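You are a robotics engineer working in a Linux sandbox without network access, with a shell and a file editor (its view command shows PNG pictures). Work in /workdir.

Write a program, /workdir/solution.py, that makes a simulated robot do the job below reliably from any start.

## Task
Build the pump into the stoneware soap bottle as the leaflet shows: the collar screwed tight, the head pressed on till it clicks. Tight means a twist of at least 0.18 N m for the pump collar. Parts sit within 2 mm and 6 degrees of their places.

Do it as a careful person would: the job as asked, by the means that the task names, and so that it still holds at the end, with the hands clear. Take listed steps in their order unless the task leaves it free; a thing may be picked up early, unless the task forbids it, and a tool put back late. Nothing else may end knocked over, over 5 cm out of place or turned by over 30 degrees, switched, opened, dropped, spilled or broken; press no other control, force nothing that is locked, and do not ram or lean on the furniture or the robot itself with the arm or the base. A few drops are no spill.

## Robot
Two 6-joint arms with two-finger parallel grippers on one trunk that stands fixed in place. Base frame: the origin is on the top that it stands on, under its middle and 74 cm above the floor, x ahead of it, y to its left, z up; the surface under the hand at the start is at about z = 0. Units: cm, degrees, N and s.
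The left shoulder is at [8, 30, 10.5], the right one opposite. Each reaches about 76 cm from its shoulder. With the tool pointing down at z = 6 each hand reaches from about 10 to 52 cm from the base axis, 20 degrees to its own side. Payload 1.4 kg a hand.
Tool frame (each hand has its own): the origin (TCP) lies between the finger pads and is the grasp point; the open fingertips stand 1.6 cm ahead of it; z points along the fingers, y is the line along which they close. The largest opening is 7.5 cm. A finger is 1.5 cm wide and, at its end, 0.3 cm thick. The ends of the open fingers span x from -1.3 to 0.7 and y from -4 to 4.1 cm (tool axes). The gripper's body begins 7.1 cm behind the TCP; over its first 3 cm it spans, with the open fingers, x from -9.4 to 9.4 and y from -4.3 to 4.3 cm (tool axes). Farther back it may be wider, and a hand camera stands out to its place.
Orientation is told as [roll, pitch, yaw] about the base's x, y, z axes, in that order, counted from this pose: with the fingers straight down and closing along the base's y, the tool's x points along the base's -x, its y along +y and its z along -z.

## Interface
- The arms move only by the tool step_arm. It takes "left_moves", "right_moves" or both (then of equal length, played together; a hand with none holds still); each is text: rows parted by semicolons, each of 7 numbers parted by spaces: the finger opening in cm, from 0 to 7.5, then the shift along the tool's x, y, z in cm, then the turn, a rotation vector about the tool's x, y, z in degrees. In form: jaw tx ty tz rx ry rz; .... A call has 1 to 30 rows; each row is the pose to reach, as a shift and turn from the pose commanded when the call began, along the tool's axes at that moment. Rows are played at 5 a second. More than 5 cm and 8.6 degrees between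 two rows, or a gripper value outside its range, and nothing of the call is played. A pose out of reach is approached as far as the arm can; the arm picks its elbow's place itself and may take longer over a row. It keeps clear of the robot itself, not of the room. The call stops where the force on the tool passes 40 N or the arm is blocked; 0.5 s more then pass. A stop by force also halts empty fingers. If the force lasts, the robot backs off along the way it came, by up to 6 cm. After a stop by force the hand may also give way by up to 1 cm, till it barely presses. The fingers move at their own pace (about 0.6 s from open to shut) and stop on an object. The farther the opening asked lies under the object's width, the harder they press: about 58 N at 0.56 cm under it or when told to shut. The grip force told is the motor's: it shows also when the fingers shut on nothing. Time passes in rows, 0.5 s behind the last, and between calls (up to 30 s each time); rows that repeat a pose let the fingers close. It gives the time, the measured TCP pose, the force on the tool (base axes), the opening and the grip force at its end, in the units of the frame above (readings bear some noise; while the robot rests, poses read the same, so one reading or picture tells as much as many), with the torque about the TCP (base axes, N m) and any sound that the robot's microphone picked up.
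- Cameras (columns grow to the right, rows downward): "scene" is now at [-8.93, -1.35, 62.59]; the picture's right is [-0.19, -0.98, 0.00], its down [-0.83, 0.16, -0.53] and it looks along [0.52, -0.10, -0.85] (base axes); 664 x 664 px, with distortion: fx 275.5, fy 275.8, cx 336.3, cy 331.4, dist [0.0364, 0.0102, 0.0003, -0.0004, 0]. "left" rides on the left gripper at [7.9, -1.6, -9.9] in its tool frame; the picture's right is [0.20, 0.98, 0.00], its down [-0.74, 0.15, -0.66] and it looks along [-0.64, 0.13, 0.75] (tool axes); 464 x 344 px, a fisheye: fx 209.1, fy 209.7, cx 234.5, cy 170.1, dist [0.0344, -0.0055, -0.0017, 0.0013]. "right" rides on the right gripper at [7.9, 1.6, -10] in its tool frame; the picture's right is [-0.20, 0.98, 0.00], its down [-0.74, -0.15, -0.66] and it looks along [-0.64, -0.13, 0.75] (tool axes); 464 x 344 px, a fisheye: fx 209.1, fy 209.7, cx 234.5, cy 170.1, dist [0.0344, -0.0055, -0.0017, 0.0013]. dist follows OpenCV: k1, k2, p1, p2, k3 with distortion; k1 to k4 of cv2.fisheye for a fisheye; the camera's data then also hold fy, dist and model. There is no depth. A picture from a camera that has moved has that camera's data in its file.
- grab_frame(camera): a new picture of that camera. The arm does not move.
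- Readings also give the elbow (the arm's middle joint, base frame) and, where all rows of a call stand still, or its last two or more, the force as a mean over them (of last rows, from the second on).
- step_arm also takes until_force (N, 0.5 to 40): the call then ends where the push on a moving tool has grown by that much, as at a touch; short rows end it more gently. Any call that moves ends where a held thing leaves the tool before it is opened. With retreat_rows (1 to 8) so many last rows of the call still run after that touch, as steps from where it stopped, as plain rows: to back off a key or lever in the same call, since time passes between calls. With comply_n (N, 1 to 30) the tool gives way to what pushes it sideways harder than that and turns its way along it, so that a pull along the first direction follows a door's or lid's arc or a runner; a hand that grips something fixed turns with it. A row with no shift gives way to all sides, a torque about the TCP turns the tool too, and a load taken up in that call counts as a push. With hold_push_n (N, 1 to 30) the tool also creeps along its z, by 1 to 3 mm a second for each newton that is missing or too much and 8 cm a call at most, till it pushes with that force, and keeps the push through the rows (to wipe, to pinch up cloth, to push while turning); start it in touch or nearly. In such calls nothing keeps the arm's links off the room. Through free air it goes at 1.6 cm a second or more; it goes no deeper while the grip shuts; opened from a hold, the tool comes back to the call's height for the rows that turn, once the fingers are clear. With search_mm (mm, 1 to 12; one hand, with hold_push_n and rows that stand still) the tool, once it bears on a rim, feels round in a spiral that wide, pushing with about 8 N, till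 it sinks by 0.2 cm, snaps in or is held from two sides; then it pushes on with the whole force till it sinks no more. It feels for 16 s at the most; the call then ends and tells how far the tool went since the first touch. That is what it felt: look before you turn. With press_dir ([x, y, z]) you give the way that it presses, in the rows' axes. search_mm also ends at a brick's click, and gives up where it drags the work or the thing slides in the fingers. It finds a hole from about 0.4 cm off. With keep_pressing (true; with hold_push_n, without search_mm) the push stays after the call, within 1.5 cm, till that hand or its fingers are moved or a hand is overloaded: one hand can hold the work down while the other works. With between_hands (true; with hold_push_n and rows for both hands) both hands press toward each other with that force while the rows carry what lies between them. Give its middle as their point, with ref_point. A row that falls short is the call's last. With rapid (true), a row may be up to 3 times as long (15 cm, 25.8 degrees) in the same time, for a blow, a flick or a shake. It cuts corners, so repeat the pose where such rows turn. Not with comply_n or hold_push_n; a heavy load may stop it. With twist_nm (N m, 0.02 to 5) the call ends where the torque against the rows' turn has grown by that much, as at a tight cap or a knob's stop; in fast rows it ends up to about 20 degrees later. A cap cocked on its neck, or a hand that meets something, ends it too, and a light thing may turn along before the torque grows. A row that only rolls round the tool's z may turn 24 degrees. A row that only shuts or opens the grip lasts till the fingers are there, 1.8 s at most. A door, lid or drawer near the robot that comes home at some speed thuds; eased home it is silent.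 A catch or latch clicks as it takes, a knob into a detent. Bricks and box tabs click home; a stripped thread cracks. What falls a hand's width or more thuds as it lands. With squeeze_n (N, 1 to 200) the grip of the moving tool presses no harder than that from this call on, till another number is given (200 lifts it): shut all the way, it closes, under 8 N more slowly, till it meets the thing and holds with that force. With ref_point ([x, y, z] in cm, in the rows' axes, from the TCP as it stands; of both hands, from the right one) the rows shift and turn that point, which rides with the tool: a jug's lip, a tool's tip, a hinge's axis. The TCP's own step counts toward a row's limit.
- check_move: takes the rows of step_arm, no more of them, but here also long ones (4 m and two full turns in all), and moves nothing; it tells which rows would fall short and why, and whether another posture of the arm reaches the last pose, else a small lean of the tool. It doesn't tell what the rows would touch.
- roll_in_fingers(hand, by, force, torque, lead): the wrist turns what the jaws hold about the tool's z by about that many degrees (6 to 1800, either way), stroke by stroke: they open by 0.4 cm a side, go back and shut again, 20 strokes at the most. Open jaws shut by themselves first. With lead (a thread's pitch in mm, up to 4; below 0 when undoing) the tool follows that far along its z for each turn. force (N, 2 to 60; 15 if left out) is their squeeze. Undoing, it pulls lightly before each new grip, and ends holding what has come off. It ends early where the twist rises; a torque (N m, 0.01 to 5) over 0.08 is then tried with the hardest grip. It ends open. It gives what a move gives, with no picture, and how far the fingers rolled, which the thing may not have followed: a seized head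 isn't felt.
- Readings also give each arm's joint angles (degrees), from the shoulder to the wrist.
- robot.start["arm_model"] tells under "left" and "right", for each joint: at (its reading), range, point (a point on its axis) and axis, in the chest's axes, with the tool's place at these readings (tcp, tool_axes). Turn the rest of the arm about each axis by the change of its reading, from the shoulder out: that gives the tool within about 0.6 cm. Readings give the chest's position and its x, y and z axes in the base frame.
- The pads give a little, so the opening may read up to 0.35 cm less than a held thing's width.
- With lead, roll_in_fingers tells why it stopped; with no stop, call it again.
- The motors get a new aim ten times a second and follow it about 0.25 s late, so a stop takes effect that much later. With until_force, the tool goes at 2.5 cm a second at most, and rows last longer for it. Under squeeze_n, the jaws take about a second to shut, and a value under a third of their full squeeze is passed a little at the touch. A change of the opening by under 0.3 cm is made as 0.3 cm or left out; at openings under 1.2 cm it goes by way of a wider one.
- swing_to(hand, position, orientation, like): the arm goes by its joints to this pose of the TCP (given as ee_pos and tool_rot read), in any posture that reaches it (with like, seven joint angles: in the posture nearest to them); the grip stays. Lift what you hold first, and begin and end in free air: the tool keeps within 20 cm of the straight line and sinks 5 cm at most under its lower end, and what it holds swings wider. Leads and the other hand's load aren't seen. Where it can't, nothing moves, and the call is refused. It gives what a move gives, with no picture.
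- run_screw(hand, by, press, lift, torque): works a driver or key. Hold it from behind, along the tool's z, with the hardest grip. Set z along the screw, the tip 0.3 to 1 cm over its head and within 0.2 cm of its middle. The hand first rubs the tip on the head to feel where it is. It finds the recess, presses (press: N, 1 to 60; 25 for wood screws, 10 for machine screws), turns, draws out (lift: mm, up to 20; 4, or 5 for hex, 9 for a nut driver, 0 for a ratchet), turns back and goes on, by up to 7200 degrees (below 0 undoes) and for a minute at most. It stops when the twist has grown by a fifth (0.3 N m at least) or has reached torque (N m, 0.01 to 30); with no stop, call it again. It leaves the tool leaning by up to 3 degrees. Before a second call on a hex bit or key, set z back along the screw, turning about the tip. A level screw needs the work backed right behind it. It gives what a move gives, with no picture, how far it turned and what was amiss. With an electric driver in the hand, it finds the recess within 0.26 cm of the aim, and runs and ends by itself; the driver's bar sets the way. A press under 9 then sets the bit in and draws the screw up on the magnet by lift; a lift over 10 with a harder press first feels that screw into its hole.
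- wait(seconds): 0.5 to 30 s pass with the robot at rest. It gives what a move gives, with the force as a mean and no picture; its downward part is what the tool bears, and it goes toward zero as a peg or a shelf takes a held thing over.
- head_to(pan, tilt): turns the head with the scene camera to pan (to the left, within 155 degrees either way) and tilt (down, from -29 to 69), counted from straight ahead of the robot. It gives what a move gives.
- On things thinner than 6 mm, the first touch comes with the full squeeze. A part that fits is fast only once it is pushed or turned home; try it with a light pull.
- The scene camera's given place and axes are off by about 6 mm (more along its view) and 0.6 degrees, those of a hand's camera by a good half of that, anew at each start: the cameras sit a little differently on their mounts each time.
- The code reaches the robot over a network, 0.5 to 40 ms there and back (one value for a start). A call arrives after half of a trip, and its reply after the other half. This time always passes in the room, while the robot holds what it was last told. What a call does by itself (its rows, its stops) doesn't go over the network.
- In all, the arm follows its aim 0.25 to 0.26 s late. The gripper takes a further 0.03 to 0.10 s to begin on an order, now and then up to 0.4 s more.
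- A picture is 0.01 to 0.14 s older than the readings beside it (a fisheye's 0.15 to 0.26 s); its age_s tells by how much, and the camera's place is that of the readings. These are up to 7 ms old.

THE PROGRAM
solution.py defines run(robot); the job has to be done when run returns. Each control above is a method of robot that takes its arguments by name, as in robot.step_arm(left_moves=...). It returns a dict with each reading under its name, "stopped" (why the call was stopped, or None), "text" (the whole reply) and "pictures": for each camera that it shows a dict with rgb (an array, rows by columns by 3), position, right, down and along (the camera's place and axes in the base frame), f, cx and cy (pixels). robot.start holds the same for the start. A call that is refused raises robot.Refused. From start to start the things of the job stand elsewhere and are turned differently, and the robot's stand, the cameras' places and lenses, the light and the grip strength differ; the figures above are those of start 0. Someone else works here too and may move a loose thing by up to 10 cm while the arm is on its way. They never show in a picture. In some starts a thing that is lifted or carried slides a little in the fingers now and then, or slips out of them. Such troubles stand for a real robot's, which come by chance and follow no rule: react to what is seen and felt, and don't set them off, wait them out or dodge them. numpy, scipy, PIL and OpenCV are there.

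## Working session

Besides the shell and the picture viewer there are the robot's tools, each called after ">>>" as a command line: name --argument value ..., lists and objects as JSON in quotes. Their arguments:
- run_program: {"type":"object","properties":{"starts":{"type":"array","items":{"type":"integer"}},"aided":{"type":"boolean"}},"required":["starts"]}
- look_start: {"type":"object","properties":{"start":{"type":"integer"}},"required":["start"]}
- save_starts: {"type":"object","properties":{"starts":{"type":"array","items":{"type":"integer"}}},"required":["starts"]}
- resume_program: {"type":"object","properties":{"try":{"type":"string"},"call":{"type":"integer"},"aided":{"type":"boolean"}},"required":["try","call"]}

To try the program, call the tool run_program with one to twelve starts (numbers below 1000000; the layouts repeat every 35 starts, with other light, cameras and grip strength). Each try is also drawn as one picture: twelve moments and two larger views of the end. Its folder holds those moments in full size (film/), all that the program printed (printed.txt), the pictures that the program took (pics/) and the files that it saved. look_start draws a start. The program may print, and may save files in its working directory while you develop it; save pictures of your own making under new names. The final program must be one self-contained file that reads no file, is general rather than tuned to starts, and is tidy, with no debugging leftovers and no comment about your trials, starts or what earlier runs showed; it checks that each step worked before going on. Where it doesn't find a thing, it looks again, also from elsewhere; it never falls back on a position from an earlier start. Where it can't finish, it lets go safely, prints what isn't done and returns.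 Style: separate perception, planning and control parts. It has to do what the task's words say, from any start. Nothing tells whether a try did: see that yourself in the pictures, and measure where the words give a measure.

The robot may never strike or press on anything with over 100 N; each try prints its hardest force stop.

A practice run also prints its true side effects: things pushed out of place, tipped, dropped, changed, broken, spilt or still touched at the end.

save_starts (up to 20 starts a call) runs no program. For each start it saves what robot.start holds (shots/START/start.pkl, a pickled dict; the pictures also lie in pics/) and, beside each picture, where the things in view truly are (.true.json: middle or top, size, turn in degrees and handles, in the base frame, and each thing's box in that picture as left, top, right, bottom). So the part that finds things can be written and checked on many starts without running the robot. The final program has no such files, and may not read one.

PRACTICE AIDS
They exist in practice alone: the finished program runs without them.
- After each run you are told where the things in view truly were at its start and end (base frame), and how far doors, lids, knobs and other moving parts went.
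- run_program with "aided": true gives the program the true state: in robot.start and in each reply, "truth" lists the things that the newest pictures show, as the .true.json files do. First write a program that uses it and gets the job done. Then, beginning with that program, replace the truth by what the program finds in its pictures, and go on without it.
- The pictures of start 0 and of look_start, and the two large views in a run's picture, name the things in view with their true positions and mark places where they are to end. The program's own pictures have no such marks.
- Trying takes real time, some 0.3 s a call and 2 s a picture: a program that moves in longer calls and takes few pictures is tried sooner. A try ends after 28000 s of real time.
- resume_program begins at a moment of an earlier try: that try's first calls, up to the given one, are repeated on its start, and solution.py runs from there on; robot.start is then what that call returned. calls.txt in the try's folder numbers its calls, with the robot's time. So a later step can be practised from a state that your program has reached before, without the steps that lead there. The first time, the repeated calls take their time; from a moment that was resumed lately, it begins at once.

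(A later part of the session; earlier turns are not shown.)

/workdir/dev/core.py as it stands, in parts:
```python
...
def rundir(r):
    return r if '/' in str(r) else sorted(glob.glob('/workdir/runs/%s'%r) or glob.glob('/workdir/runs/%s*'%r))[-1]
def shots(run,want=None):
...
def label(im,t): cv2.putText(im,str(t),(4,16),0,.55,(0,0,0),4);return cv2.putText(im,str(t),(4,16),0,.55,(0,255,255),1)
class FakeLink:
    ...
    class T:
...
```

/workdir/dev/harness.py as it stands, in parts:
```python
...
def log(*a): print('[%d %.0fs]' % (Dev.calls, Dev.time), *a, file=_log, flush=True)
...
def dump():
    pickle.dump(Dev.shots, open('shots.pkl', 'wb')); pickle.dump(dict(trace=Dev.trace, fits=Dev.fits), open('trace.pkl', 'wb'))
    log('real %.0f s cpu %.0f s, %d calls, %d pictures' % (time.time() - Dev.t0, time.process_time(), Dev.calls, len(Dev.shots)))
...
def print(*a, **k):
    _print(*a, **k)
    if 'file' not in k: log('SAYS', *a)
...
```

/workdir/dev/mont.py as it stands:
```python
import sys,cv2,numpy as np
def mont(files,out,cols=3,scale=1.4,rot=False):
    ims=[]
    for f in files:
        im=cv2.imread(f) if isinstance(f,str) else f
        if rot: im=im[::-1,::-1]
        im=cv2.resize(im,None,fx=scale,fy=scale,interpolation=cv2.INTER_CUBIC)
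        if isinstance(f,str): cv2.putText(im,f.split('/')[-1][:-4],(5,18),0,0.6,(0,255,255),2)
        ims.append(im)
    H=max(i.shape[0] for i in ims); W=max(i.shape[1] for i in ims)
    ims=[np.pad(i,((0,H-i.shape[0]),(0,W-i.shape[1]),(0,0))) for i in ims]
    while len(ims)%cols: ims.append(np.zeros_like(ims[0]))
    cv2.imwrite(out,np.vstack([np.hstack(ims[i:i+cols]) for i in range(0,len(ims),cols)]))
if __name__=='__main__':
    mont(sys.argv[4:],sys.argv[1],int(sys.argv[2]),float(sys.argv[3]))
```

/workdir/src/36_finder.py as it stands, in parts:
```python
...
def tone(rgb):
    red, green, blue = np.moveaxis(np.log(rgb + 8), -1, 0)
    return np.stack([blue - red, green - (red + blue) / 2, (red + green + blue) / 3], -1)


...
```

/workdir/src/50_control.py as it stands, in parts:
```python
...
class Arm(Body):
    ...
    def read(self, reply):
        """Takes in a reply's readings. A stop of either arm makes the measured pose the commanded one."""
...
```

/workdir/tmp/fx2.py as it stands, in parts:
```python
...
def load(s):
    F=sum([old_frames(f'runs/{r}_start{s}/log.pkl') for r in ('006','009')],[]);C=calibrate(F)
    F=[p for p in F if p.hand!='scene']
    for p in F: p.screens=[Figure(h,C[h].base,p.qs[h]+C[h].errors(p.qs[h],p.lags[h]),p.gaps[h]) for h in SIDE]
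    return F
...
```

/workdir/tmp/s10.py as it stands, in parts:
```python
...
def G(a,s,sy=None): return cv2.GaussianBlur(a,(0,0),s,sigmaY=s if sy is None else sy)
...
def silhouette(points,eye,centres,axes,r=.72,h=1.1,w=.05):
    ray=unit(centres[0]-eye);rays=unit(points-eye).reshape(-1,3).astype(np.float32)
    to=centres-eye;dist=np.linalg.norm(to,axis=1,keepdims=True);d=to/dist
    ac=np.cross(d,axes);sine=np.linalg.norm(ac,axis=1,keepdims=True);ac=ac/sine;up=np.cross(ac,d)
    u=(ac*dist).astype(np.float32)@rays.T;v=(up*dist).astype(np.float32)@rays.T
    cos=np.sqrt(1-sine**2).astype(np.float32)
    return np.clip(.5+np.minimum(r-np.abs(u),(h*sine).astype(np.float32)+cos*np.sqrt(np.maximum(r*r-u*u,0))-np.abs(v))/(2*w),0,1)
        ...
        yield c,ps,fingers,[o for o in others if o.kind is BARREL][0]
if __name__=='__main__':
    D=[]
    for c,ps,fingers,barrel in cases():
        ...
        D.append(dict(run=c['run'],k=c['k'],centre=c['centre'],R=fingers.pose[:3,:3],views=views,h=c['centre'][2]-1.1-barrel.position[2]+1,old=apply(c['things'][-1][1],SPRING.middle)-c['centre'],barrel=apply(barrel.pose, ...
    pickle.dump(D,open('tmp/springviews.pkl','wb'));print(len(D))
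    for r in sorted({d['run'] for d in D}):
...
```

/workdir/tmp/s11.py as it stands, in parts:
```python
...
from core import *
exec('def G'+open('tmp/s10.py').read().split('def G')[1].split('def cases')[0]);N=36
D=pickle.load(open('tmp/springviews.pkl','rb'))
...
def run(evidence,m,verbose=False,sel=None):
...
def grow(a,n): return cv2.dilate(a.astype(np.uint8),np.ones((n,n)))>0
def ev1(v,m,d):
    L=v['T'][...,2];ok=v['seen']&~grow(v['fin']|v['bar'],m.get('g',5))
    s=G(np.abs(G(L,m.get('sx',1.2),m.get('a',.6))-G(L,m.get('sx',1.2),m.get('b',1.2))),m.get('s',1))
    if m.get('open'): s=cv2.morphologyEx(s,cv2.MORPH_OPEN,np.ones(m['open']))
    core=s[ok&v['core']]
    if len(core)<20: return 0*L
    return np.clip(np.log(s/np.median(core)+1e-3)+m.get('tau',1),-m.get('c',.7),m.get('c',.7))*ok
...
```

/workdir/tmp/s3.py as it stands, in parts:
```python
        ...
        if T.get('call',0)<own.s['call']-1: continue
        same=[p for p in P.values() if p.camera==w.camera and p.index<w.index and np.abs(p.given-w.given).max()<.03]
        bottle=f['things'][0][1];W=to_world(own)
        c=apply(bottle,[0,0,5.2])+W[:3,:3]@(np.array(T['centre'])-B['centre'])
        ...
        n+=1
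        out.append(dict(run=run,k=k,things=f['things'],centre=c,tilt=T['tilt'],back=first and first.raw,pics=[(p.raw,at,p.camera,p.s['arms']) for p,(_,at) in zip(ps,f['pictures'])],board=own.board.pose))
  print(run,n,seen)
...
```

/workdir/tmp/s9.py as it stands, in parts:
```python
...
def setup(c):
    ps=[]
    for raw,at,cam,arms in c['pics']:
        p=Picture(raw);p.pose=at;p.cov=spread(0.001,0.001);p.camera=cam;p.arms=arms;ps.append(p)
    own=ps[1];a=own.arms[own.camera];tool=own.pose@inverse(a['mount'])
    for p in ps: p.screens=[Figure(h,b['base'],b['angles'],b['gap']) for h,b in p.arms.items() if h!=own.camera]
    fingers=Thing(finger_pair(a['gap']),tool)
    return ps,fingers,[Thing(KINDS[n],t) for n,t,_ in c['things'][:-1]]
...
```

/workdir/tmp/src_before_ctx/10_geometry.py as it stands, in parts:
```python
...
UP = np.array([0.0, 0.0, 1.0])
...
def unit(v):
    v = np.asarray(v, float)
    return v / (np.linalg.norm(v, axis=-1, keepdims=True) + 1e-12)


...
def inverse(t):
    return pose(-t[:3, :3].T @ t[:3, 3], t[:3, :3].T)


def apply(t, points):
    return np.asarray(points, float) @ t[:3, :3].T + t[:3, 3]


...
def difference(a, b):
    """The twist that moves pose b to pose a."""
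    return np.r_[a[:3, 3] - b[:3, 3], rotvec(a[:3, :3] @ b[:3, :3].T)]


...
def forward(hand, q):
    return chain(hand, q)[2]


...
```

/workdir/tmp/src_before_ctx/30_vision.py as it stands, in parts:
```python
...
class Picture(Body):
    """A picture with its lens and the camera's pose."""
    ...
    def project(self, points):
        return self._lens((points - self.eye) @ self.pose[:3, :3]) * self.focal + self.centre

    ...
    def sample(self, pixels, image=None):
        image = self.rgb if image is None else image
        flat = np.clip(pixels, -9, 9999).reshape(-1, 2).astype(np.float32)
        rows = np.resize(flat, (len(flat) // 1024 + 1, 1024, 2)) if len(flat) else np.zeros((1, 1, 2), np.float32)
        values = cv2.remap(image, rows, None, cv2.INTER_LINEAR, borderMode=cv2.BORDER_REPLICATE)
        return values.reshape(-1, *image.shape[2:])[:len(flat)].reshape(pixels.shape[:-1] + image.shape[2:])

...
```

View /workdir/tmp/o.png

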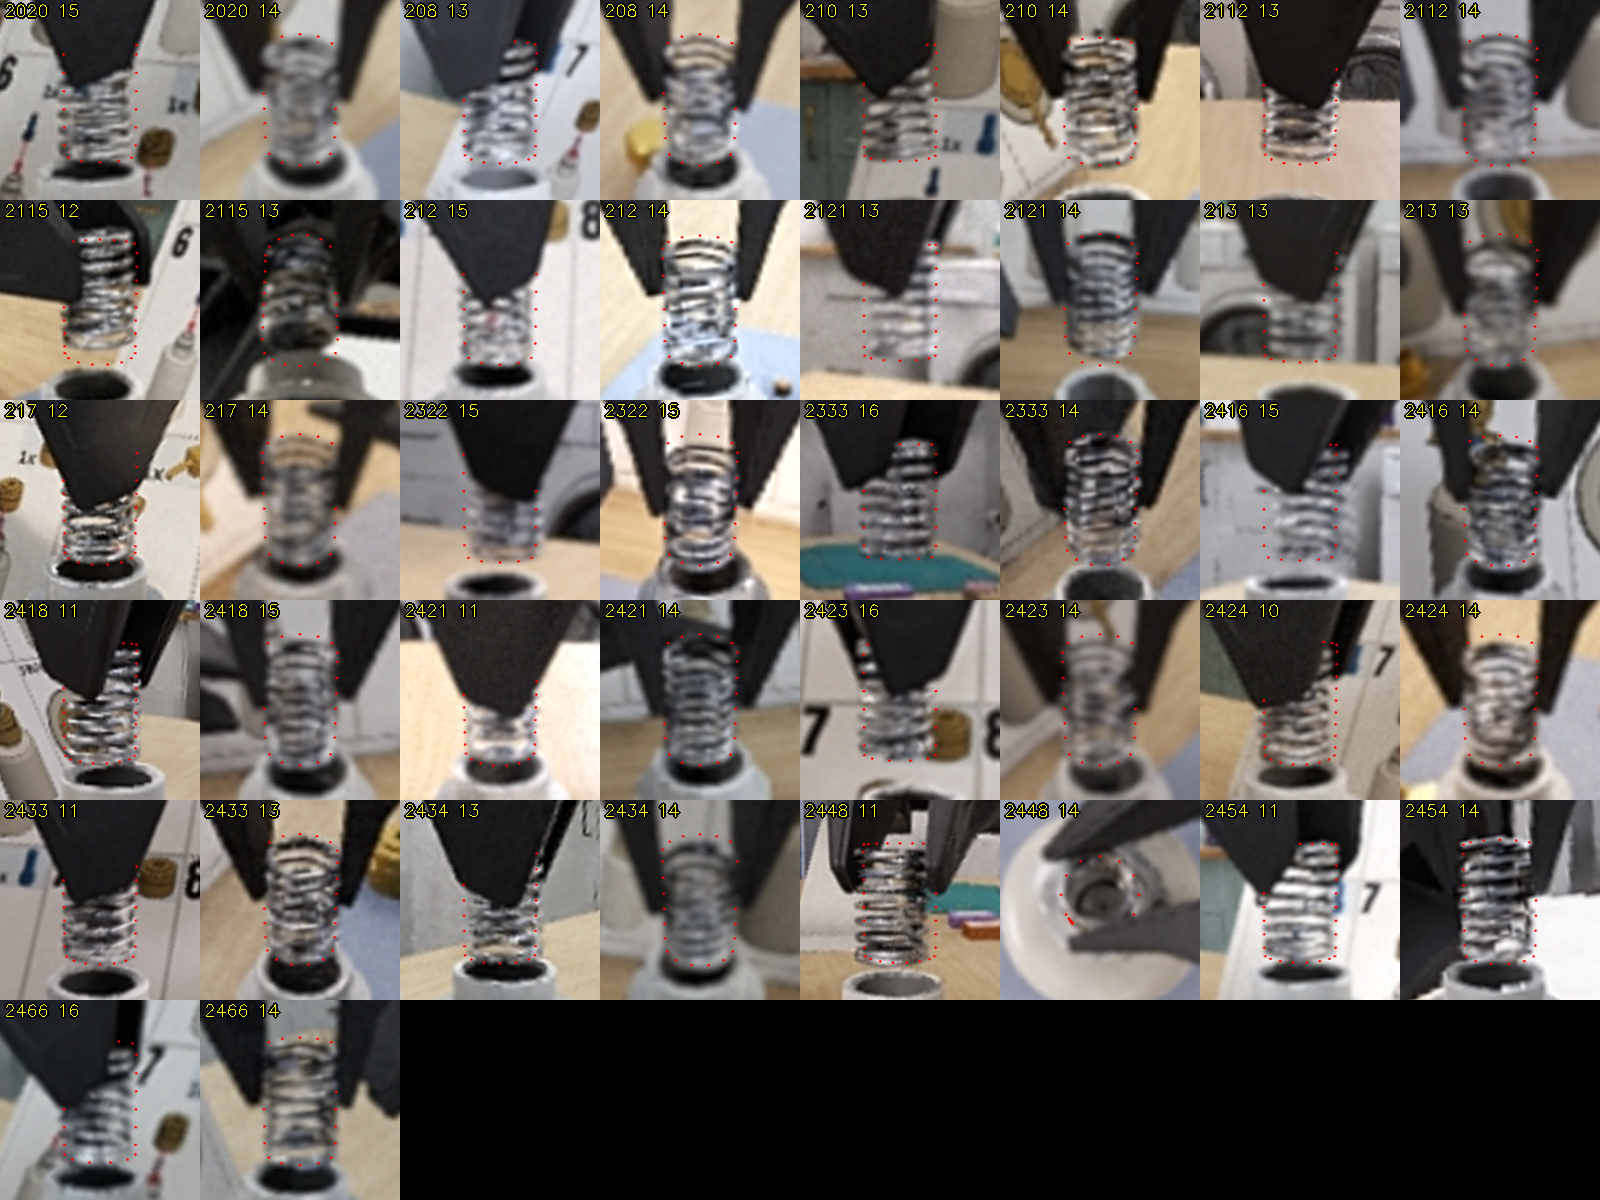

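```bash
cd /workdir; cat > tmp/s12.py <<'EOF'
exec(open('tmp/s10.py').read().split("if __name__=='__main__':\n    D")[0])
D=pickle.load(open('tmp/springviews.pkl','rb'));K={(c['run'],c['k']):c for c in C};ims=[];n={}
for d in D:
    c=K[d['run'],d['k']];ps,fingers,others=setup(c);w=ps[0];v=d['views'][0]
    if c['back'] is None: v['B']=None;print('no back',d['run']);continue
    back=Picture(c['back']);px=w.project(v['points'])
    ring=v['seen']&~(cv2.dilate((v['fin']|v['bar']).astype(np.uint8),np.ones((7,7)))>0);ring[N-25:N+25,N-18:N+19]=False
    best=None
    for du in np.arange(-8,8.1,.5):
        for dv in np.arange(-8,8.1,.5):
            B=tone(back.sample(px[::2,::2]+[du,dv])+12);df=(v['T'][::2,::2]-B)[ring[::2,::2]];df-=np.median(df,0)
            cost=np.minimum(np.linalg.norm(df,axis=1),.3).mean()+1e-4*(du*du+dv*dv)
            if best is None or cost<best[0]: best=cost,du,dv
    v['B']=tone(back.sample(px+best[1:])+12).astype(np.float32);v['ring']=ring;v['B0']=tone(back.sample(px)+12).astype(np.float32)
    n[d['run']]=n.get(d['run'],0)+1
    if n[d['run']]==1:
        print(d['run'],np.round(best,3),round(d['h'],1))
        df=v['T']-v['B'];df-=np.median(df[ring],0)
        row=[w.sample(px),back.sample(px+best[1:]),np.repeat(np.linalg.norm(df,axis=2)[...,None]*500,3,2)]
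        ims.append(np.hstack([cv2.resize(np.clip(a[::-1,:,::-1],0,255).astype(np.uint8),(133,133)) for a in row]))
ims+=[ims[0]*0]*(-len(ims)%4)
cv2.imwrite('tmp/o.png',np.vstack([np.hstack(ims[i:i+4]) for i in range(0,len(ims),4)]))
pickle.dump(D,open('tmp/springviews2.pkl','wb'))
EOF
python3 tmp/s12.py
```

```text
no back 020_start20
020_start20 [ 0.05 -0.5  -0.5 ] 13.0
no back 020_start20
no back 020_start8
020_start8 [0.02 0.   0.  ] 13.1
no back 021_start0
no back 021_start0
no back 021_start12
021_start12 [0.03 0.   0.  ] 12.9
no back 021_start15
021_start15 [0.03 0.   0.  ] 13.4
no back 021_start15
no back 021_start2
no back 021_start2
no back 021_start2
no back 021_start2
no back 021_start21
021_start21 [ 0.03 -0.5   0.  ] 13.6
no back 021_start21
no back 021_start21
no back 021_start21
no back 021_start3
021_start3 [0.03 0.   0.  ] 13.6
no back 021_start3
no back 021_start7
no back 021_start7
no back 021_start7
021_start7 [0.02 0.   0.  ] 12.3
no back 023_start22
023_start22 [ 0.03  0.   -0.5 ] 13.1
no back 023_start22
no back 023_start33
023_start33 [0.04 0.   0.  ] 12.9
no back 023_start33
no back 024_start16
024_start16 [0.02 0.   0.  ] 13.2
no back 024_start16
no back 024_start18
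024_start18 [0.04 0.   0.  ] 13.0
no back 024_start21
024_start21 [ 0.04  0.   -0.5 ] 13.2
no back 024_start21
no back 024_start21
no back 024_start23
no back 024_start23
no back 024_start23
no back 024_start23
no back 024_start23
024_start23 [0.02 0.   0.  ] 12.3
no back 024_start23
no back 024_start24
024_start24 [ 0.04  0.   -0.5 ] 13.1
no back 024_start24
no back 024_start33
024_start33 [0.03 0.   0.  ] 13.1
no back 024_start34
no back 024_start34
no back 024_start48
no back 024_start48
024_start48 [0.06 0.   0.  ] 12.5
no back 024_start48
no back 024_start48
no back 024_start48
no back 024_start54
no back 024_start54
no back 024_start66
024_start66 [0.03 0.   0.  ] 12.9
no back 024_start66
```

View /workdir/tmp/o.png

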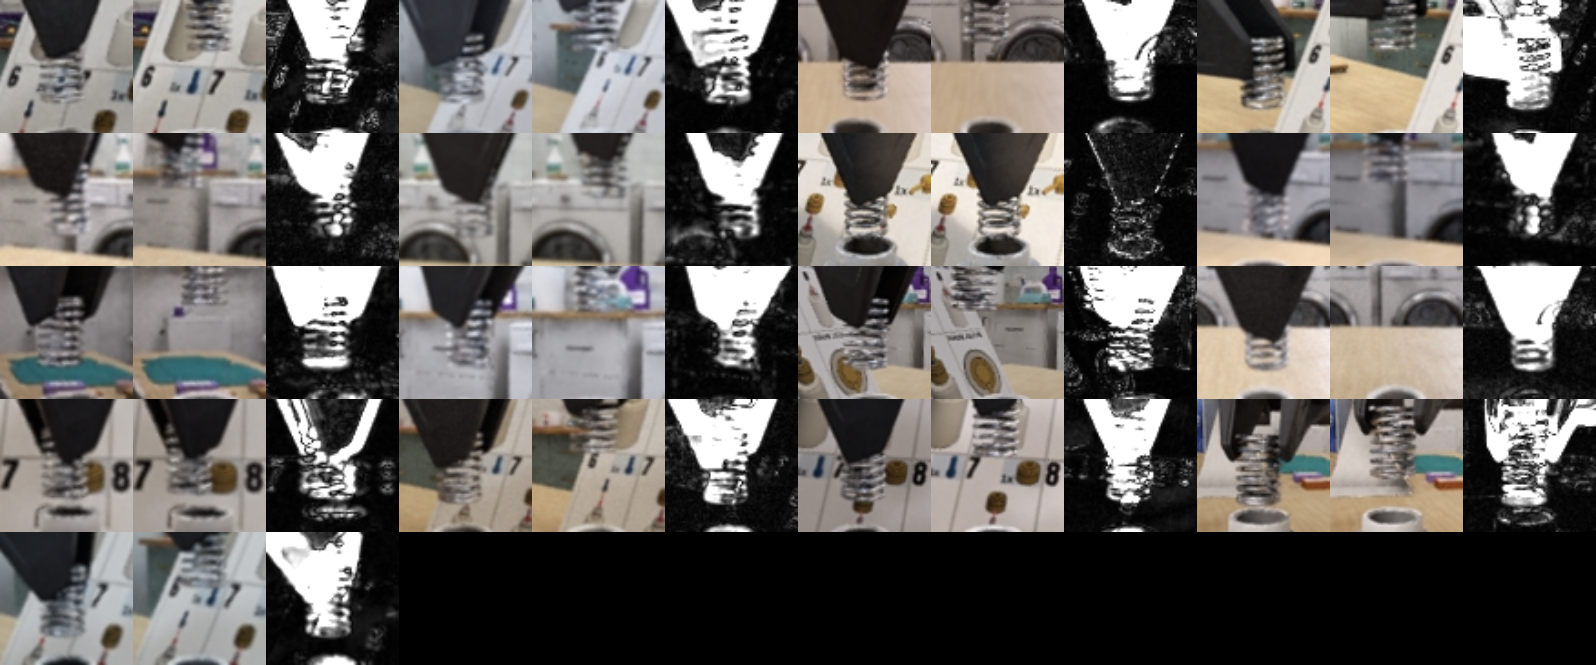

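```bash
cd /workdir; python3 - <<'EOF'
s=open('tmp/s3.py').read()
s=s.replace("""        same=[p for p in P.values() if p.camera==w.camera and p.index<w.index and np.abs(p.given-w.given).max()<.03]
""","""        same=[P[g['pictures'][0][0]] for g in F[:k] if len(g['pictures'])==1 and g['things'][0][0]=='bottle' and g['pictures'][0][0] in P]
        same=[p for p in same if p.camera==w.camera and np.abs(p.given-w.given).max()<1.5][-1:]
""")
s=s.replace("back=first and first.raw,","back=first and first.raw,creep=first and difference(w.given,first.given),backpose=first and first.given,wpose=w.given,")
open('tmp/s3.py','w').write(s)
EOF
python3 tmp/s3.py spring $(ls runs | grep "^02[0134]_") | tail -1; python3 tmp/s10.py | head -1; sed -i 's/np.arange(-8,8.1,.5)/np.arange(-9,9.1,.5)/g; s/print(d\[.run.\],np.round(best,3),round(d\[.h.\],1))/print(d["run"],np.round(best,3),round(d["h"],1),c["creep"].round(2))/' tmp/s12.py; python3 tmp/s12.py
```

```text
183
92
020_start20 [0.06 1.   0.  ] 14.7 [-0.04  0.02 -0.05  0.05  0.07  0.04]
020_start8 [0.04 0.5  0.5 ] 14.8 [-0.05 -0.04 -0.02 -0.13 -0.01  0.03]
021_start0 [0.05 0.5  0.  ] 14.3 [-0.02 -0.02 -0.05 -0.17  0.03  0.  ]
021_start12 [ 0.04 -1.5   1.  ] 14.9 [ 0.09 -0.07  0.05 -0.14 -0.18 -0.06]
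021_start15 [0.04 0.   0.  ] 15.0 [-0.04  0.03 -0.08 -0.    0.16  0.04]
021_start2 [0.04 0.   1.  ] 14.1 [ 0.02  0.04 -0.06  0.05 -0.08 -0.16]
021_start21 [ 0.03 -0.5   0.5 ] 15.2 [ 0.05 -0.04  0.03 -0.11 -0.08 -0.04]
021_start3 [ 0.02 -1.    0.5 ] 14.8 [ 0.01 -0.04  0.04 -0.08 -0.03 -0.02]
021_start7 [ 0.04  2.   -1.5 ] 14.6 [-0.04 -0.03 -0.06  0.12  0.08  0.03]
023_start22 [ 0.16 -1.    0.  ] 14.8 [-0.03 -0.02 -0.02 -0.05  0.08 -0.03]
023_start33 [0.03 1.   0.  ] 14.8 [ 0.03  0.1   0.05  0.09 -0.07  0.05]
024_start16 [0.22 1.   1.  ] 14.8 [ 0.05 -0.03  0.03 -0.12 -0.11 -0.01]
024_start18 [ 0.04 -1.    0.  ] 15.0 [-0.04 -0.02 -0.05 -0.03  0.11 -0.05]
024_start21 [ 0.04 -0.5   0.  ] 15.1 [ 0.01 -0.04  0.03 -0.06 -0.09 -0.06]
024_start23 [ 0.07 -0.5   0.5 ] 14.7 [-0.03 -0.01 -0.06 -0.02  0.08 -0.04]
024_start24 [ 0.05  0.5  -1.  ] 14.8 [ 0.03 -0.04 -0.05 -0.11  0.03 -0.05]
024_start33 [0.06 0.   0.  ] 14.6 [-0.04 -0.02 -0.05 -0.16 -0.02  0.02]
024_start34 [0.03 0.   0.  ] 14.6 [-0.04 -0.02 -0.04 -0.04  0.22 -0.03]
024_start48 [0.18 1.   0.5 ] 14.5 [0.02 0.03 0.06 0.3  0.04 0.15]
024_start54 [0.03 0.   0.  ] 14.8 [-0.06 -0.01 -0.05 -0.03  0.12  0.05]
024_start66 [0.04 1.   0.  ] 14.5 [-0.02  0.03 -0.04  0.07  0.1   0.07]
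```

View /workdir/tmp/o.png

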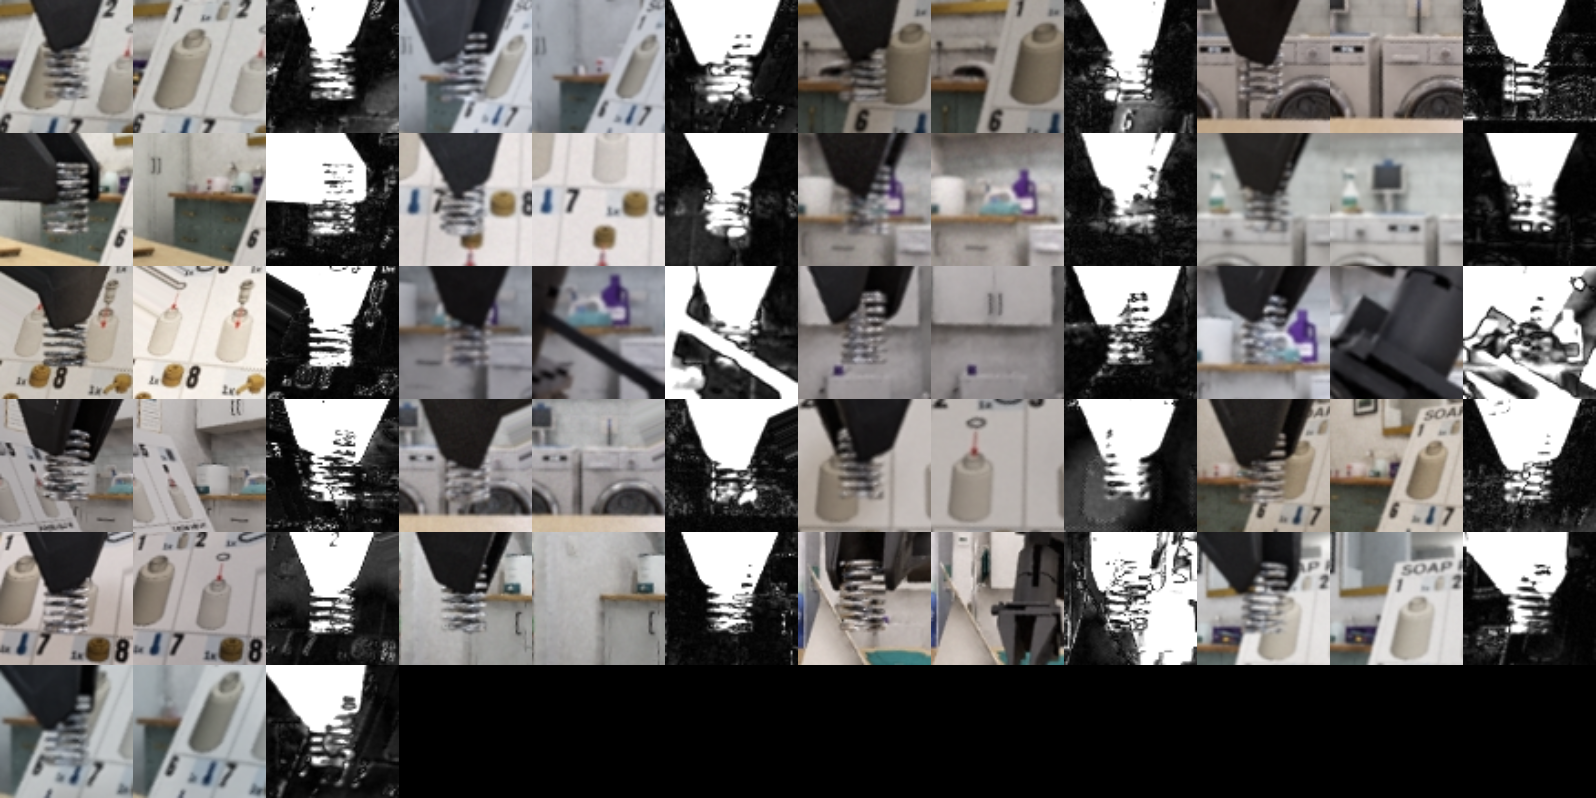

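```bash
cd /workdir; cat > tmp/s13.py <<'EOF'
exec(open('tmp/s11.py').read().split("if __name__")[0].replace('springviews.pkl','springviews2.pkl'))
BAD=('023_start22','024_start16','024_start48')
def ev2(v,m,d):
    if 'B' not in v: return ev1(v,dict(tau=.7,c=.4),d)*m.get('own2',0)
    ok=v['seen']&~grow(v['fin']|v['bar'],m.get('g',3))
    df=v['T']-v['B'];df=df-np.median(df[v['ring']],0)
    if m.get('lum'): df=df[...,2:]
    if m['mode']=='diff': s=np.linalg.norm(df,axis=2)
    elif m['mode']=='hp': s=np.linalg.norm((G(df,m.get('sx',.8),.5)-G(df,m.get('sx',.8),m.get('b',2.5))).reshape(*df.shape),axis=2)
    s=G(s.astype(np.float32),m.get('s',.6),m.get('sy',1.5))
    core=s[ok&v['core']]
    if len(core)<20: return 0*s
    return np.clip(np.log(s/np.median(core)+1e-3)+m.get('tau',1),-m.get('c',.4),m.get('c',.4))*ok
if __name__=='__main__':
  good=lambda d:d['run'] not in BAD
  run(ev1,dict(tau=.7,c=.4),sel=good)
  for mode in ('diff','hp'):
    for m in (dict(tau=.5),dict(tau=.8),dict(tau=1.1),dict(tau=.8,sy=.6),dict(tau=.8,sy=3),dict(tau=.8,own2=.4),dict(tau=.8,own2=1),dict(tau=.8,lum=1)): run(ev2,dict(m,mode=mode),sel=good)
EOF
python3 tmp/s13.py
```

```text
{'tau': 0.7, 'c': 0.4} mean [-0.04  0.04] sd [0.15 0.15] p95 [0.24 0.3 ] max [0.86 0.65]
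{'tau': 0.5, 'mode': 'diff'} mean [-0.06 -0.02] sd [0.08 0.24] p95 [0.2  0.48] max [0.3  0.66]
{'tau': 0.8, 'mode': 'diff'} mean [-0.06 -0.13] sd [0.08 0.24] p95 [0.21 0.49] max [0.3  0.95]
{'tau': 1.1, 'mode': 'diff'} mean [-0.06 -0.19] sd [0.09 0.23] p95 [0.21 0.53] max [0.3  0.95]
{'tau': 0.8, 'sy': 0.6, 'mode': 'diff'} mean [-0.06 -0.1 ] sd [0.08 0.25] p95 [0.21 0.47] max [0.3  0.95]
{'tau': 0.8, 'sy': 3, 'mode': 'diff'} mean [-0.05 -0.18] sd [0.08 0.24] p95 [0.2  0.53] max [0.3  0.95]
{'tau': 0.8, 'own2': 0.4, 'mode': 'diff'} mean [-0.05 -0.05] sd [0.09 0.19] p95 [0.2  0.41] max [0.3  0.44]
{'tau': 0.8, 'own2': 1, 'mode': 'diff'} mean [-0.04  0.02] sd [0.09 0.13] p95 [0.19 0.26] max [0.27 0.32]
{'tau': 0.8, 'lum': 1, 'mode': 'diff'} mean [-0.06 -0.13] sd [0.08 0.25] p95 [0.2 0.5] max [0.3  0.95]
{'tau': 0.5, 'mode': 'hp'} mean [-0.05 -0.12] sd [0.09 0.26] p95 [0.21 0.55] max [0.31 0.66]
{'tau': 0.8, 'mode': 'hp'} mean [-0.05 -0.19] sd [0.1  0.21] p95 [0.21 0.53] max [0.34 0.66]
{'tau': 1.1, 'mode': 'hp'} mean [-0.05 -0.24] sd [0.09 0.17] p95 [0.21 0.53] max [0.27 0.66]
{'tau': 0.8, 'sy': 0.6, 'mode': 'hp'} mean [-0.05 -0.2 ] sd [0.1  0.21] p95 [0.21 0.55] max [0.34 0.66]
{'tau': 0.8, 'sy': 3, 'mode': 'hp'} mean [-0.05 -0.21] sd [0.1 0.2] p95 [0.21 0.57] max [0.34 0.66]
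{'tau': 0.8, 'own2': 0.4, 'mode': 'hp'} mean [-0.04 -0.14] sd [0.09 0.21] p95 [0.2  0.47] max [0.27 0.66]
{'tau': 0.8, 'own2': 1, 'mode': 'hp'} mean [-0.03 -0.03] sd [0.09 0.15] p95 [0.19 0.3 ] max [0.27 0.38]
{'tau': 0.8, 'lum': 1, 'mode': 'hp'} mean [-0.05 -0.18] sd [0.1  0.21] p95 [0.21 0.53] max [0.39 0.66]
```

```bash
cd /workdir; cat > tmp/s14.py <<'EOF'
exec(open('tmp/s13.py').read().split("if __name__=='__main__':\n  good")[0])
good=lambda d:d['run'] not in BAD
m=dict(tau=.7,own2=.0,mode='diff');run(ev2,m,sel=good)
ims=[];n={}
for d in D:
    if 'err' not in d: continue
    n[d['run']]=n.get(d['run'],0)+1
    if n[d['run']]>3: continue
    v=d['views'][0];x=unit(np.cross(d['R'][:,1],UP));df=v['T']-v['B'];df-=np.median(df[v['ring']],0)
    im=np.clip(np.repeat(np.linalg.norm(df,axis=2)[...,None]*400,3,2),0,255).astype(np.uint8);im=cv2.resize(im,(175,175))
    for c,col in ((d['centre'],(0,0,255)),(d['centre']+d['err'][0]*x+d['err'][1]*UP,(0,255,0))):
        S=silhouette(v['points'],v['eye'],c[None],UP[None])[0].reshape(73,73);cs,_=cv2.findContours((cv2.resize(S,(175,175))>.5).astype(np.uint8),cv2.RETR_EXTERNAL,cv2.CHAIN_APPROX_NONE);cv2.drawContours(im,cs,-1,col,1)
    ims.append(label(im[::-1].copy(),'%s %.1f %.2f %.2f'%(d['run'][9:],d['h'],*d['err'])))
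ims+=[ims[0]*0]*(-len(ims)%9)
cv2.imwrite('tmp/o.png',np.vstack([np.hstack(ims[i:i+9]) for i in range(0,len(ims),9)]))
EOF
python3 tmp/s14.py
```

```text
{'tau': 0.7, 'own2': 0.0, 'mode': 'diff'} mean [-0.06 -0.09] sd [0.09 0.23] p95 [0.21 0.48] max [0.3  0.51]
```

View /workdir/tmp/o.png

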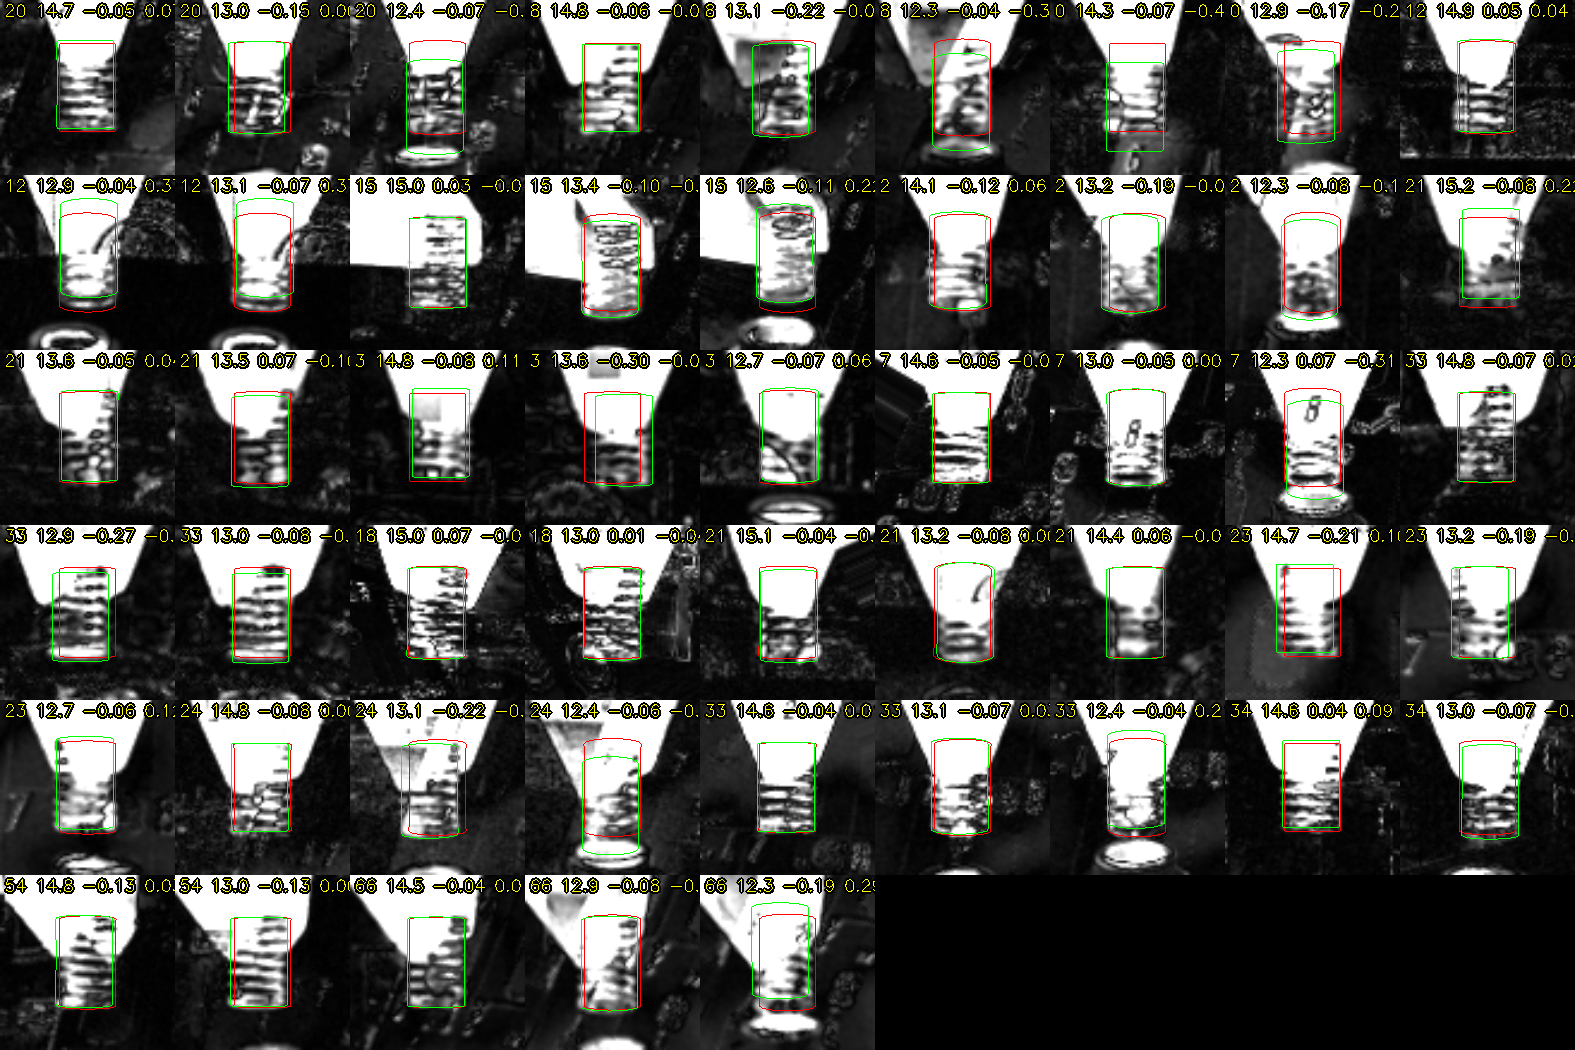

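```bash
cd /workdir; cat > tmp/c1.py <<'EOF'
import sys; sys.path.insert(0,'/workdir/dev')
from core import *
rows=[]
for run in sys.argv[1:]:
    S=pickle.load(open(rundir(run)+'/shots.pkl','rb'));T={c:(n,a) for c,n,a in pickle.load(open(rundir(run)+'/trace.pkl','rb'))['trace']}
    for a,b in zip(S,S[1:]):
        if b['call']==a['call']+1 and a['camera']!=b['camera'] and 'scene' not in (a['camera'],b['camera']) and a['call']-1 in T and b['arms'][b['camera']]['held']:
            h=b['camera'];P=lambda q:forward(h,q)[:3,3]
            q0=T[a['call']-1][1][h][1];prev=max(c for c in T if c<a['call']-1);mv=np.linalg.norm(P(q0)-P(T[prev][1][h][1]))
            rows.append((mv,np.linalg.norm(P(a['arms'][h]['reading'])-P(q0)),np.linalg.norm(P(b['arms'][h]['reading'])-P(a['arms'][h]['reading']))))
R=np.array(rows)
for lo,hi in ((0,.3),(.3,1),(1,3),(3,99)):
    r=R[(R[:,0]>=lo)&(R[:,0]<hi)];print('move',lo,hi,len(r),'end->pic1',np.percentile(r[:,1],[50,90]),'pic1->pic2',np.percentile(r[:,2],[50,90]))
EOF
python3 tmp/c1.py 024_start21 024_start33 024_start66 024_start54 024_start24; head -c 600 runs/024_start66/calls.txt | head -3; grep -n "grab_frame" -B1 runs/024_start66/calls.txt | sed -n 200,216p | cut -c1-100
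```

```text
move 0 0.3 121 end->pic1 [0. 0.] pic1->pic2 [0. 0.]
move 0.3 1 67 end->pic1 [0. 0.] pic1->pic2 [0. 0.]
move 1 3 66 end->pic1 [0. 0.] pic1->pic2 [0. 0.]
move 3 99 38 end->pic1 [0. 0.] pic1->pic2 [0. 0.]
1 1.5 s swing_to
2 2.4 s swing_to
3 2.4 s grab_frame
223:223 364.0 s grab_frame
224:224 364.1 s grab_frame
225-225 365.8 s step_arm
226:226 365.8 s grab_frame
227:227 365.9 s grab_frame
--
229-229 371.2 s step_arm
230:230 371.6 s grab_frame
231-231 376.9 s step_arm
232:232 376.9 s grab_frame
233:233 377.2 s grab_frame
234-234 382.9 s step_arm
235:235 383.3 s grab_frame
236-236 385.9 s step_arm
237:237 385.9 s grab_frame
238:238 387.9 s grab_frame
--
```

```bash
cd /workdir; cat dev/core.py | head -50; cat > tmp/c2.py <<'EOF'
import sys; sys.path.insert(0,'/workdir/dev')
from core import *
rows=[]
for run in sys.argv[1:]:
    S=pickle.load(open(rundir(run)+'/shots.pkl','rb'));T={c:(n,a) for c,n,a in pickle.load(open(rundir(run)+'/trace.pkl','rb'))['trace']}
    M={}
    for b in S:
        if b['camera']=='scene': continue
        h=b['camera'];M.setdefault(h,[]).append(apply(inverse(forward(h,b['arms'][h]['reading'])),np.array(b['data']['position'])))
    M={h:np.median(m,0) for h,m in M.items()}
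    for a,b in zip(S,S[1:]):
        if b['call']==a['call']+1 and a['camera']!=b['camera'] and 'scene' not in (a['camera'],b['camera']) and a['call']-1 in T and b['arms'][b['camera']]['held']:
            h=b['camera'];P=lambda q:forward(h,q)[:3,3]
            q0=T[a['call']-1][1][h][1];prev=max(c for c in T if c<a['call']-1);mv=np.linalg.norm(P(q0)-P(T[prev][1][h][1]))
            rows.append((mv,np.linalg.norm(apply(forward(h,q0),M[h])-b['data']['position']),a['data'].get('age_s',0)))
R=np.array(rows)
for lo,hi in ((0,.3),(.3,1),(1,3),(3,99)):
    r=R[(R[:,0]>=lo)&(R[:,0]<hi)];print('move',lo,hi,len(r),'end->own pic',np.percentile(r[:,1],[50,90,100]),r[:,2].mean())
EOF
python3 tmp/c2.py 024_start21 024_start33 024_start66 024_start54 024_start24
```

```text
import glob,pickle,sys,time,os
for f in sorted(glob.glob('/workdir/src/*.py')): exec(compile(open(f).read(),f,'exec'))
np.set_printoptions(precision=2,suppress=True,linewidth=200)
sys.path.insert(0,'/workdir/dev')
from mont import mont
from scipy.spatial.transform import Rotation as _Rot
def old_frames(path):
    L=pickle.load(open(path,'rb'));out=[];T={}
    for n,kw,d in L:
        for t in d.get('truth',[]): T[t['name']]=t
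        if n=='grab_frame':
            h=kw['camera'];p=Picture(d['pictures'][h]);p.hand=h;p.truth=dict(T);p.tag=d.get('tag');s=d['state']
            p.qs={a:backward(a,pose(s[a+'_ee_pos'],_Rot.from_euler('xyz',s[a+'_tool_rot'],degrees=True).as_matrix()@TOOL_DOWN)) for a in SIDE}
            p.lags={a:backward(a,pose(*d['cmd'][a]))-p.qs[a] for a in SIDE};p.gaps={a:s[a+'_finger_gap'] for a in SIDE}
            out.append(p)
    return out
def true_board(T):
    B=T['blue work board'];return Thing(BOARD,pose([*B['centre'][:2],0],rot_z(B['yaw']+90)),spread(0,0))
def dots(im,uv,s,col=(0,255,0),r=10):
    for u in uv:
        if np.abs(u).max()<5000: cv2.circle(im,tuple(np.round(((u+.5)*s-.5)*16).astype(int)),r,col,-1,cv2.LINE_AA,4)
def big(p,s,gamma=1.): return cv2.resize((255*(p.rgb[...,::-1]/255)**gamma).astype(np.uint8),None,fx=s,fy=s,interpolation=cv2.INTER_CUBIC)
def rect(p,tgt,half,px=400,up=(0,0,1.),plane=None,gamma=1.):
    d=unit(np.array(tgt)-p.eye)
    if plane is None: r=unit(np.cross(d,up));u=np.cross(r,d)
    else: r,u=map(np.array,plane)
    s=(np.arange(px)+.5)/px*2-1
    uv=p.project(tgt+half*(s[None,:,None]*r-s[:,None,None]*u)).astype(np.float32)
    im=cv2.remap((255*(p.rgb[...,::-1]/255)**gamma).astype(np.uint8),uv[...,0],uv[...,1],cv2.INTER_CUBIC)
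    n=np.cross(r,u)
    def to(X):
        v=X-p.eye;Y=p.eye+v*(((tgt-p.eye)@n)/(v@n))[:,None]-tgt
        return (np.stack([Y@r,-Y@u],1)/half+1)/2*px-.5
    return im,to
NAMES = {'bottle': 'stoneware bottle', 'gasket': 'neck gasket', 'barrel': 'pump barrel', 'ball': 'valve ball', 'spring': 'pump spring',
         'piston': 'pump piston', 'collar': 'pump collar', 'head': 'pump head'}
KINDS = {k.name: k for k in (BOTTLE, GASKET, BARREL, BALL, SPRING, PISTON, COLLAR, HEAD)}
def rundir(r):
    return r if '/' in str(r) else sorted(glob.glob('/workdir/runs/%s'%r) or glob.glob('/workdir/runs/%s*'%r))[-1]
def shots(run,want=None):
    out=[]
    for i,s in enumerate(pickle.load(open(rundir(run)+'/shots.pkl','rb'))):
        if want and not want(i,s): continue
        d=dict(s['data'],rgb=cv2.imdecode(s['png'],1)[...,::-1]);p=Picture(d);p.raw=d;p.given=p.pose;p.pose,p.cov=s['pose'],s['cov'];p.s=s;p.camera=s['camera'];p.tag=s['tag'];p.index=i
        p.screens=[Figure(h,a['base'],a['angles'],a['gap']) for h,a in s['arms'].items()]
        if p.camera!='scene': p.tool=p.pose@inverse(s['arms'][p.camera]['mount'])
        p.board=Thing(BOARD,s['board'],spread(0,0));p.truth=s['truth'];out.append(p)
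    return out
def to_world(p):
    B=p.truth['blue work board'];return p.board.pose@inverse(pose([*B['centre'][:2],0],rot_z(B['yaw']+90)))
move 0 0.3 121 end->own pic [0.03 0.07 0.12] 0.18164462809917356
move 0.3 1 67 end->own pic [0.04 0.09 0.1 ] 0.1847910447761194
move 1 3 66 end->own pic [0.04 0.08 0.12] 0.19534848484848485
move 3 99 38 end->own pic [0.04 0.09 0.15] 0.1958947368421053
```

```bash
cd /workdir; rm -rf tmp/src_before_ctx; cp -r src tmp/src_before_ctx; cat tmp/ed.py; grep -h "thud" runs/02[0134]*/log.txt | wc -l; for f in runs/02[0134]*; do grep -A3 "thud" $f/log.txt | grep -v measured | cut -c1-130 | sed "s|^|${f##*/} |" | head -3; done; sed -n '/^class Figure/,$p' src/20_shapes.py
```

```text
def sub(f,a,b):
    f='/workdir/src/'+f
    s=open(f).read(); assert s.count(a)==1,(f,a,s.count(a)); open(f,'w').write(s.replace(a,b))
5
020_start8 [94 165s] SAYS the barrel slipped out of the fingers
020_start8 [103 176s] found barrel fit 0.77 at [23.28 35.29  0.42] t84 err [-0.09  0.07  0.01] T84
020_start8 [106 179s]   rival barrel score 13.98 fit 0.76 t85 -> t85 support 0.87
021_start2 [522 900s] SAYS the head slipped out of the fingers
021_start2 [532 916s] found head fit 0.75 at [ 34.69 -14.85   3.47] t172 err [-0.33 -0.07  0.06] T180
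021_start2 [535 923s]   rival head score 6.13 fit 0.71 t171 -> t180 support 0.65
021_start21 [588 907s] NOTE step_arm None ['heard: thud', 'stops so far: 1']
021_start21 [589 908s] NOTE step_arm None ['stops so far: 1']
021_start22 [274 488s] SAYS the spring slipped out of the fingers
021_start22 [285 505s] found spring fit 0.64 at [28.92  7.7   2.16] t98 err [26.97 52.74  1.31] T90
021_start22 [289 514s]   rival spring score 2.86 fit 0.55 t34 -> t31 support 0.32
024_start23 [232 385s] NOTE step_arm None ['heard: thud']
024_start23 [236 392s] inside spring pic 117 [0.63 0.31] TRUE spring origin [-4.5  4.  -0.4] tilt 90 yaw -104.0 (call 236) bottle [40.8, 10.3,
024_start23 [236 392s] CHECKPOINT piston 236
class Figure:
    """An arm as it stands at joint angles q, as spheres; `load` adds spheres in the tool's frame."""

    def __init__(self, hand, base, q, gap, load=None):
        points, axes, tool = chain(hand, q)
        points, axes = apply(base, points), axes @ base[:3, :3].T
        self.tool, self.gap = base @ tool, gap
        hand_part = gripper_spheres(hand, gap)
        if load is not None:
            hand_part = np.vstack([load, hand_part])
        hand_part[:, :3] = apply(self.tool, hand_part[:, :3])
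        self.links = np.vstack([rod(points[4] + axes[4] * 3.5, points[4] + axes[4] * 6.5, 3.5, 2),
                                rod(points[2], points[3], 4.2, 7), rod(points[3], points[4], 3.6, 3)[1:]])
        self.spheres = np.vstack([hand_part, self.links])
        self.upper_arm = rod(points[1], points[2], 5.0, 6)

    def hides(self, eye, points, margin=0.0):
        local_eye, local = apply(inverse(self.tool), eye), apply(inverse(self.tool), points)
        swell = margin * np.linalg.norm(local_eye)
        hidden = PALM_HULL.hides(local_eye, local, 0.1 + swell)
        for flip in ([1, 1, 1], [1, -1, 1]):
            for hull in FINGER_HULLS:
                hidden |= hull.hides(local_eye * flip - [0, self.gap / 2, 0],
                                     local * flip - [0, self.gap / 2, 0], 0.06 + swell)
        bulky = np.vstack([self.spheres[self.spheres[:, 3] > 2], self.spheres[-12:-11], self.upper_arm])
        bulky = bulky[np.linalg.norm(bulky[:, :3] - eye, axis=1) > bulky[:, 3] + 0.5]
        ahead = unit(points - eye) @ (bulky[:, :3] - eye).T
        crossed = (((bulky[:, :3] - eye) ** 2).sum(1) - ahead ** 2 < (bulky[:, 3] + swell) ** 2) & (ahead > 0)
        return hidden | (crossed & (ahead < np.linalg.norm(points - eye, axis=-1, keepdims=True))).any(-1)
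```

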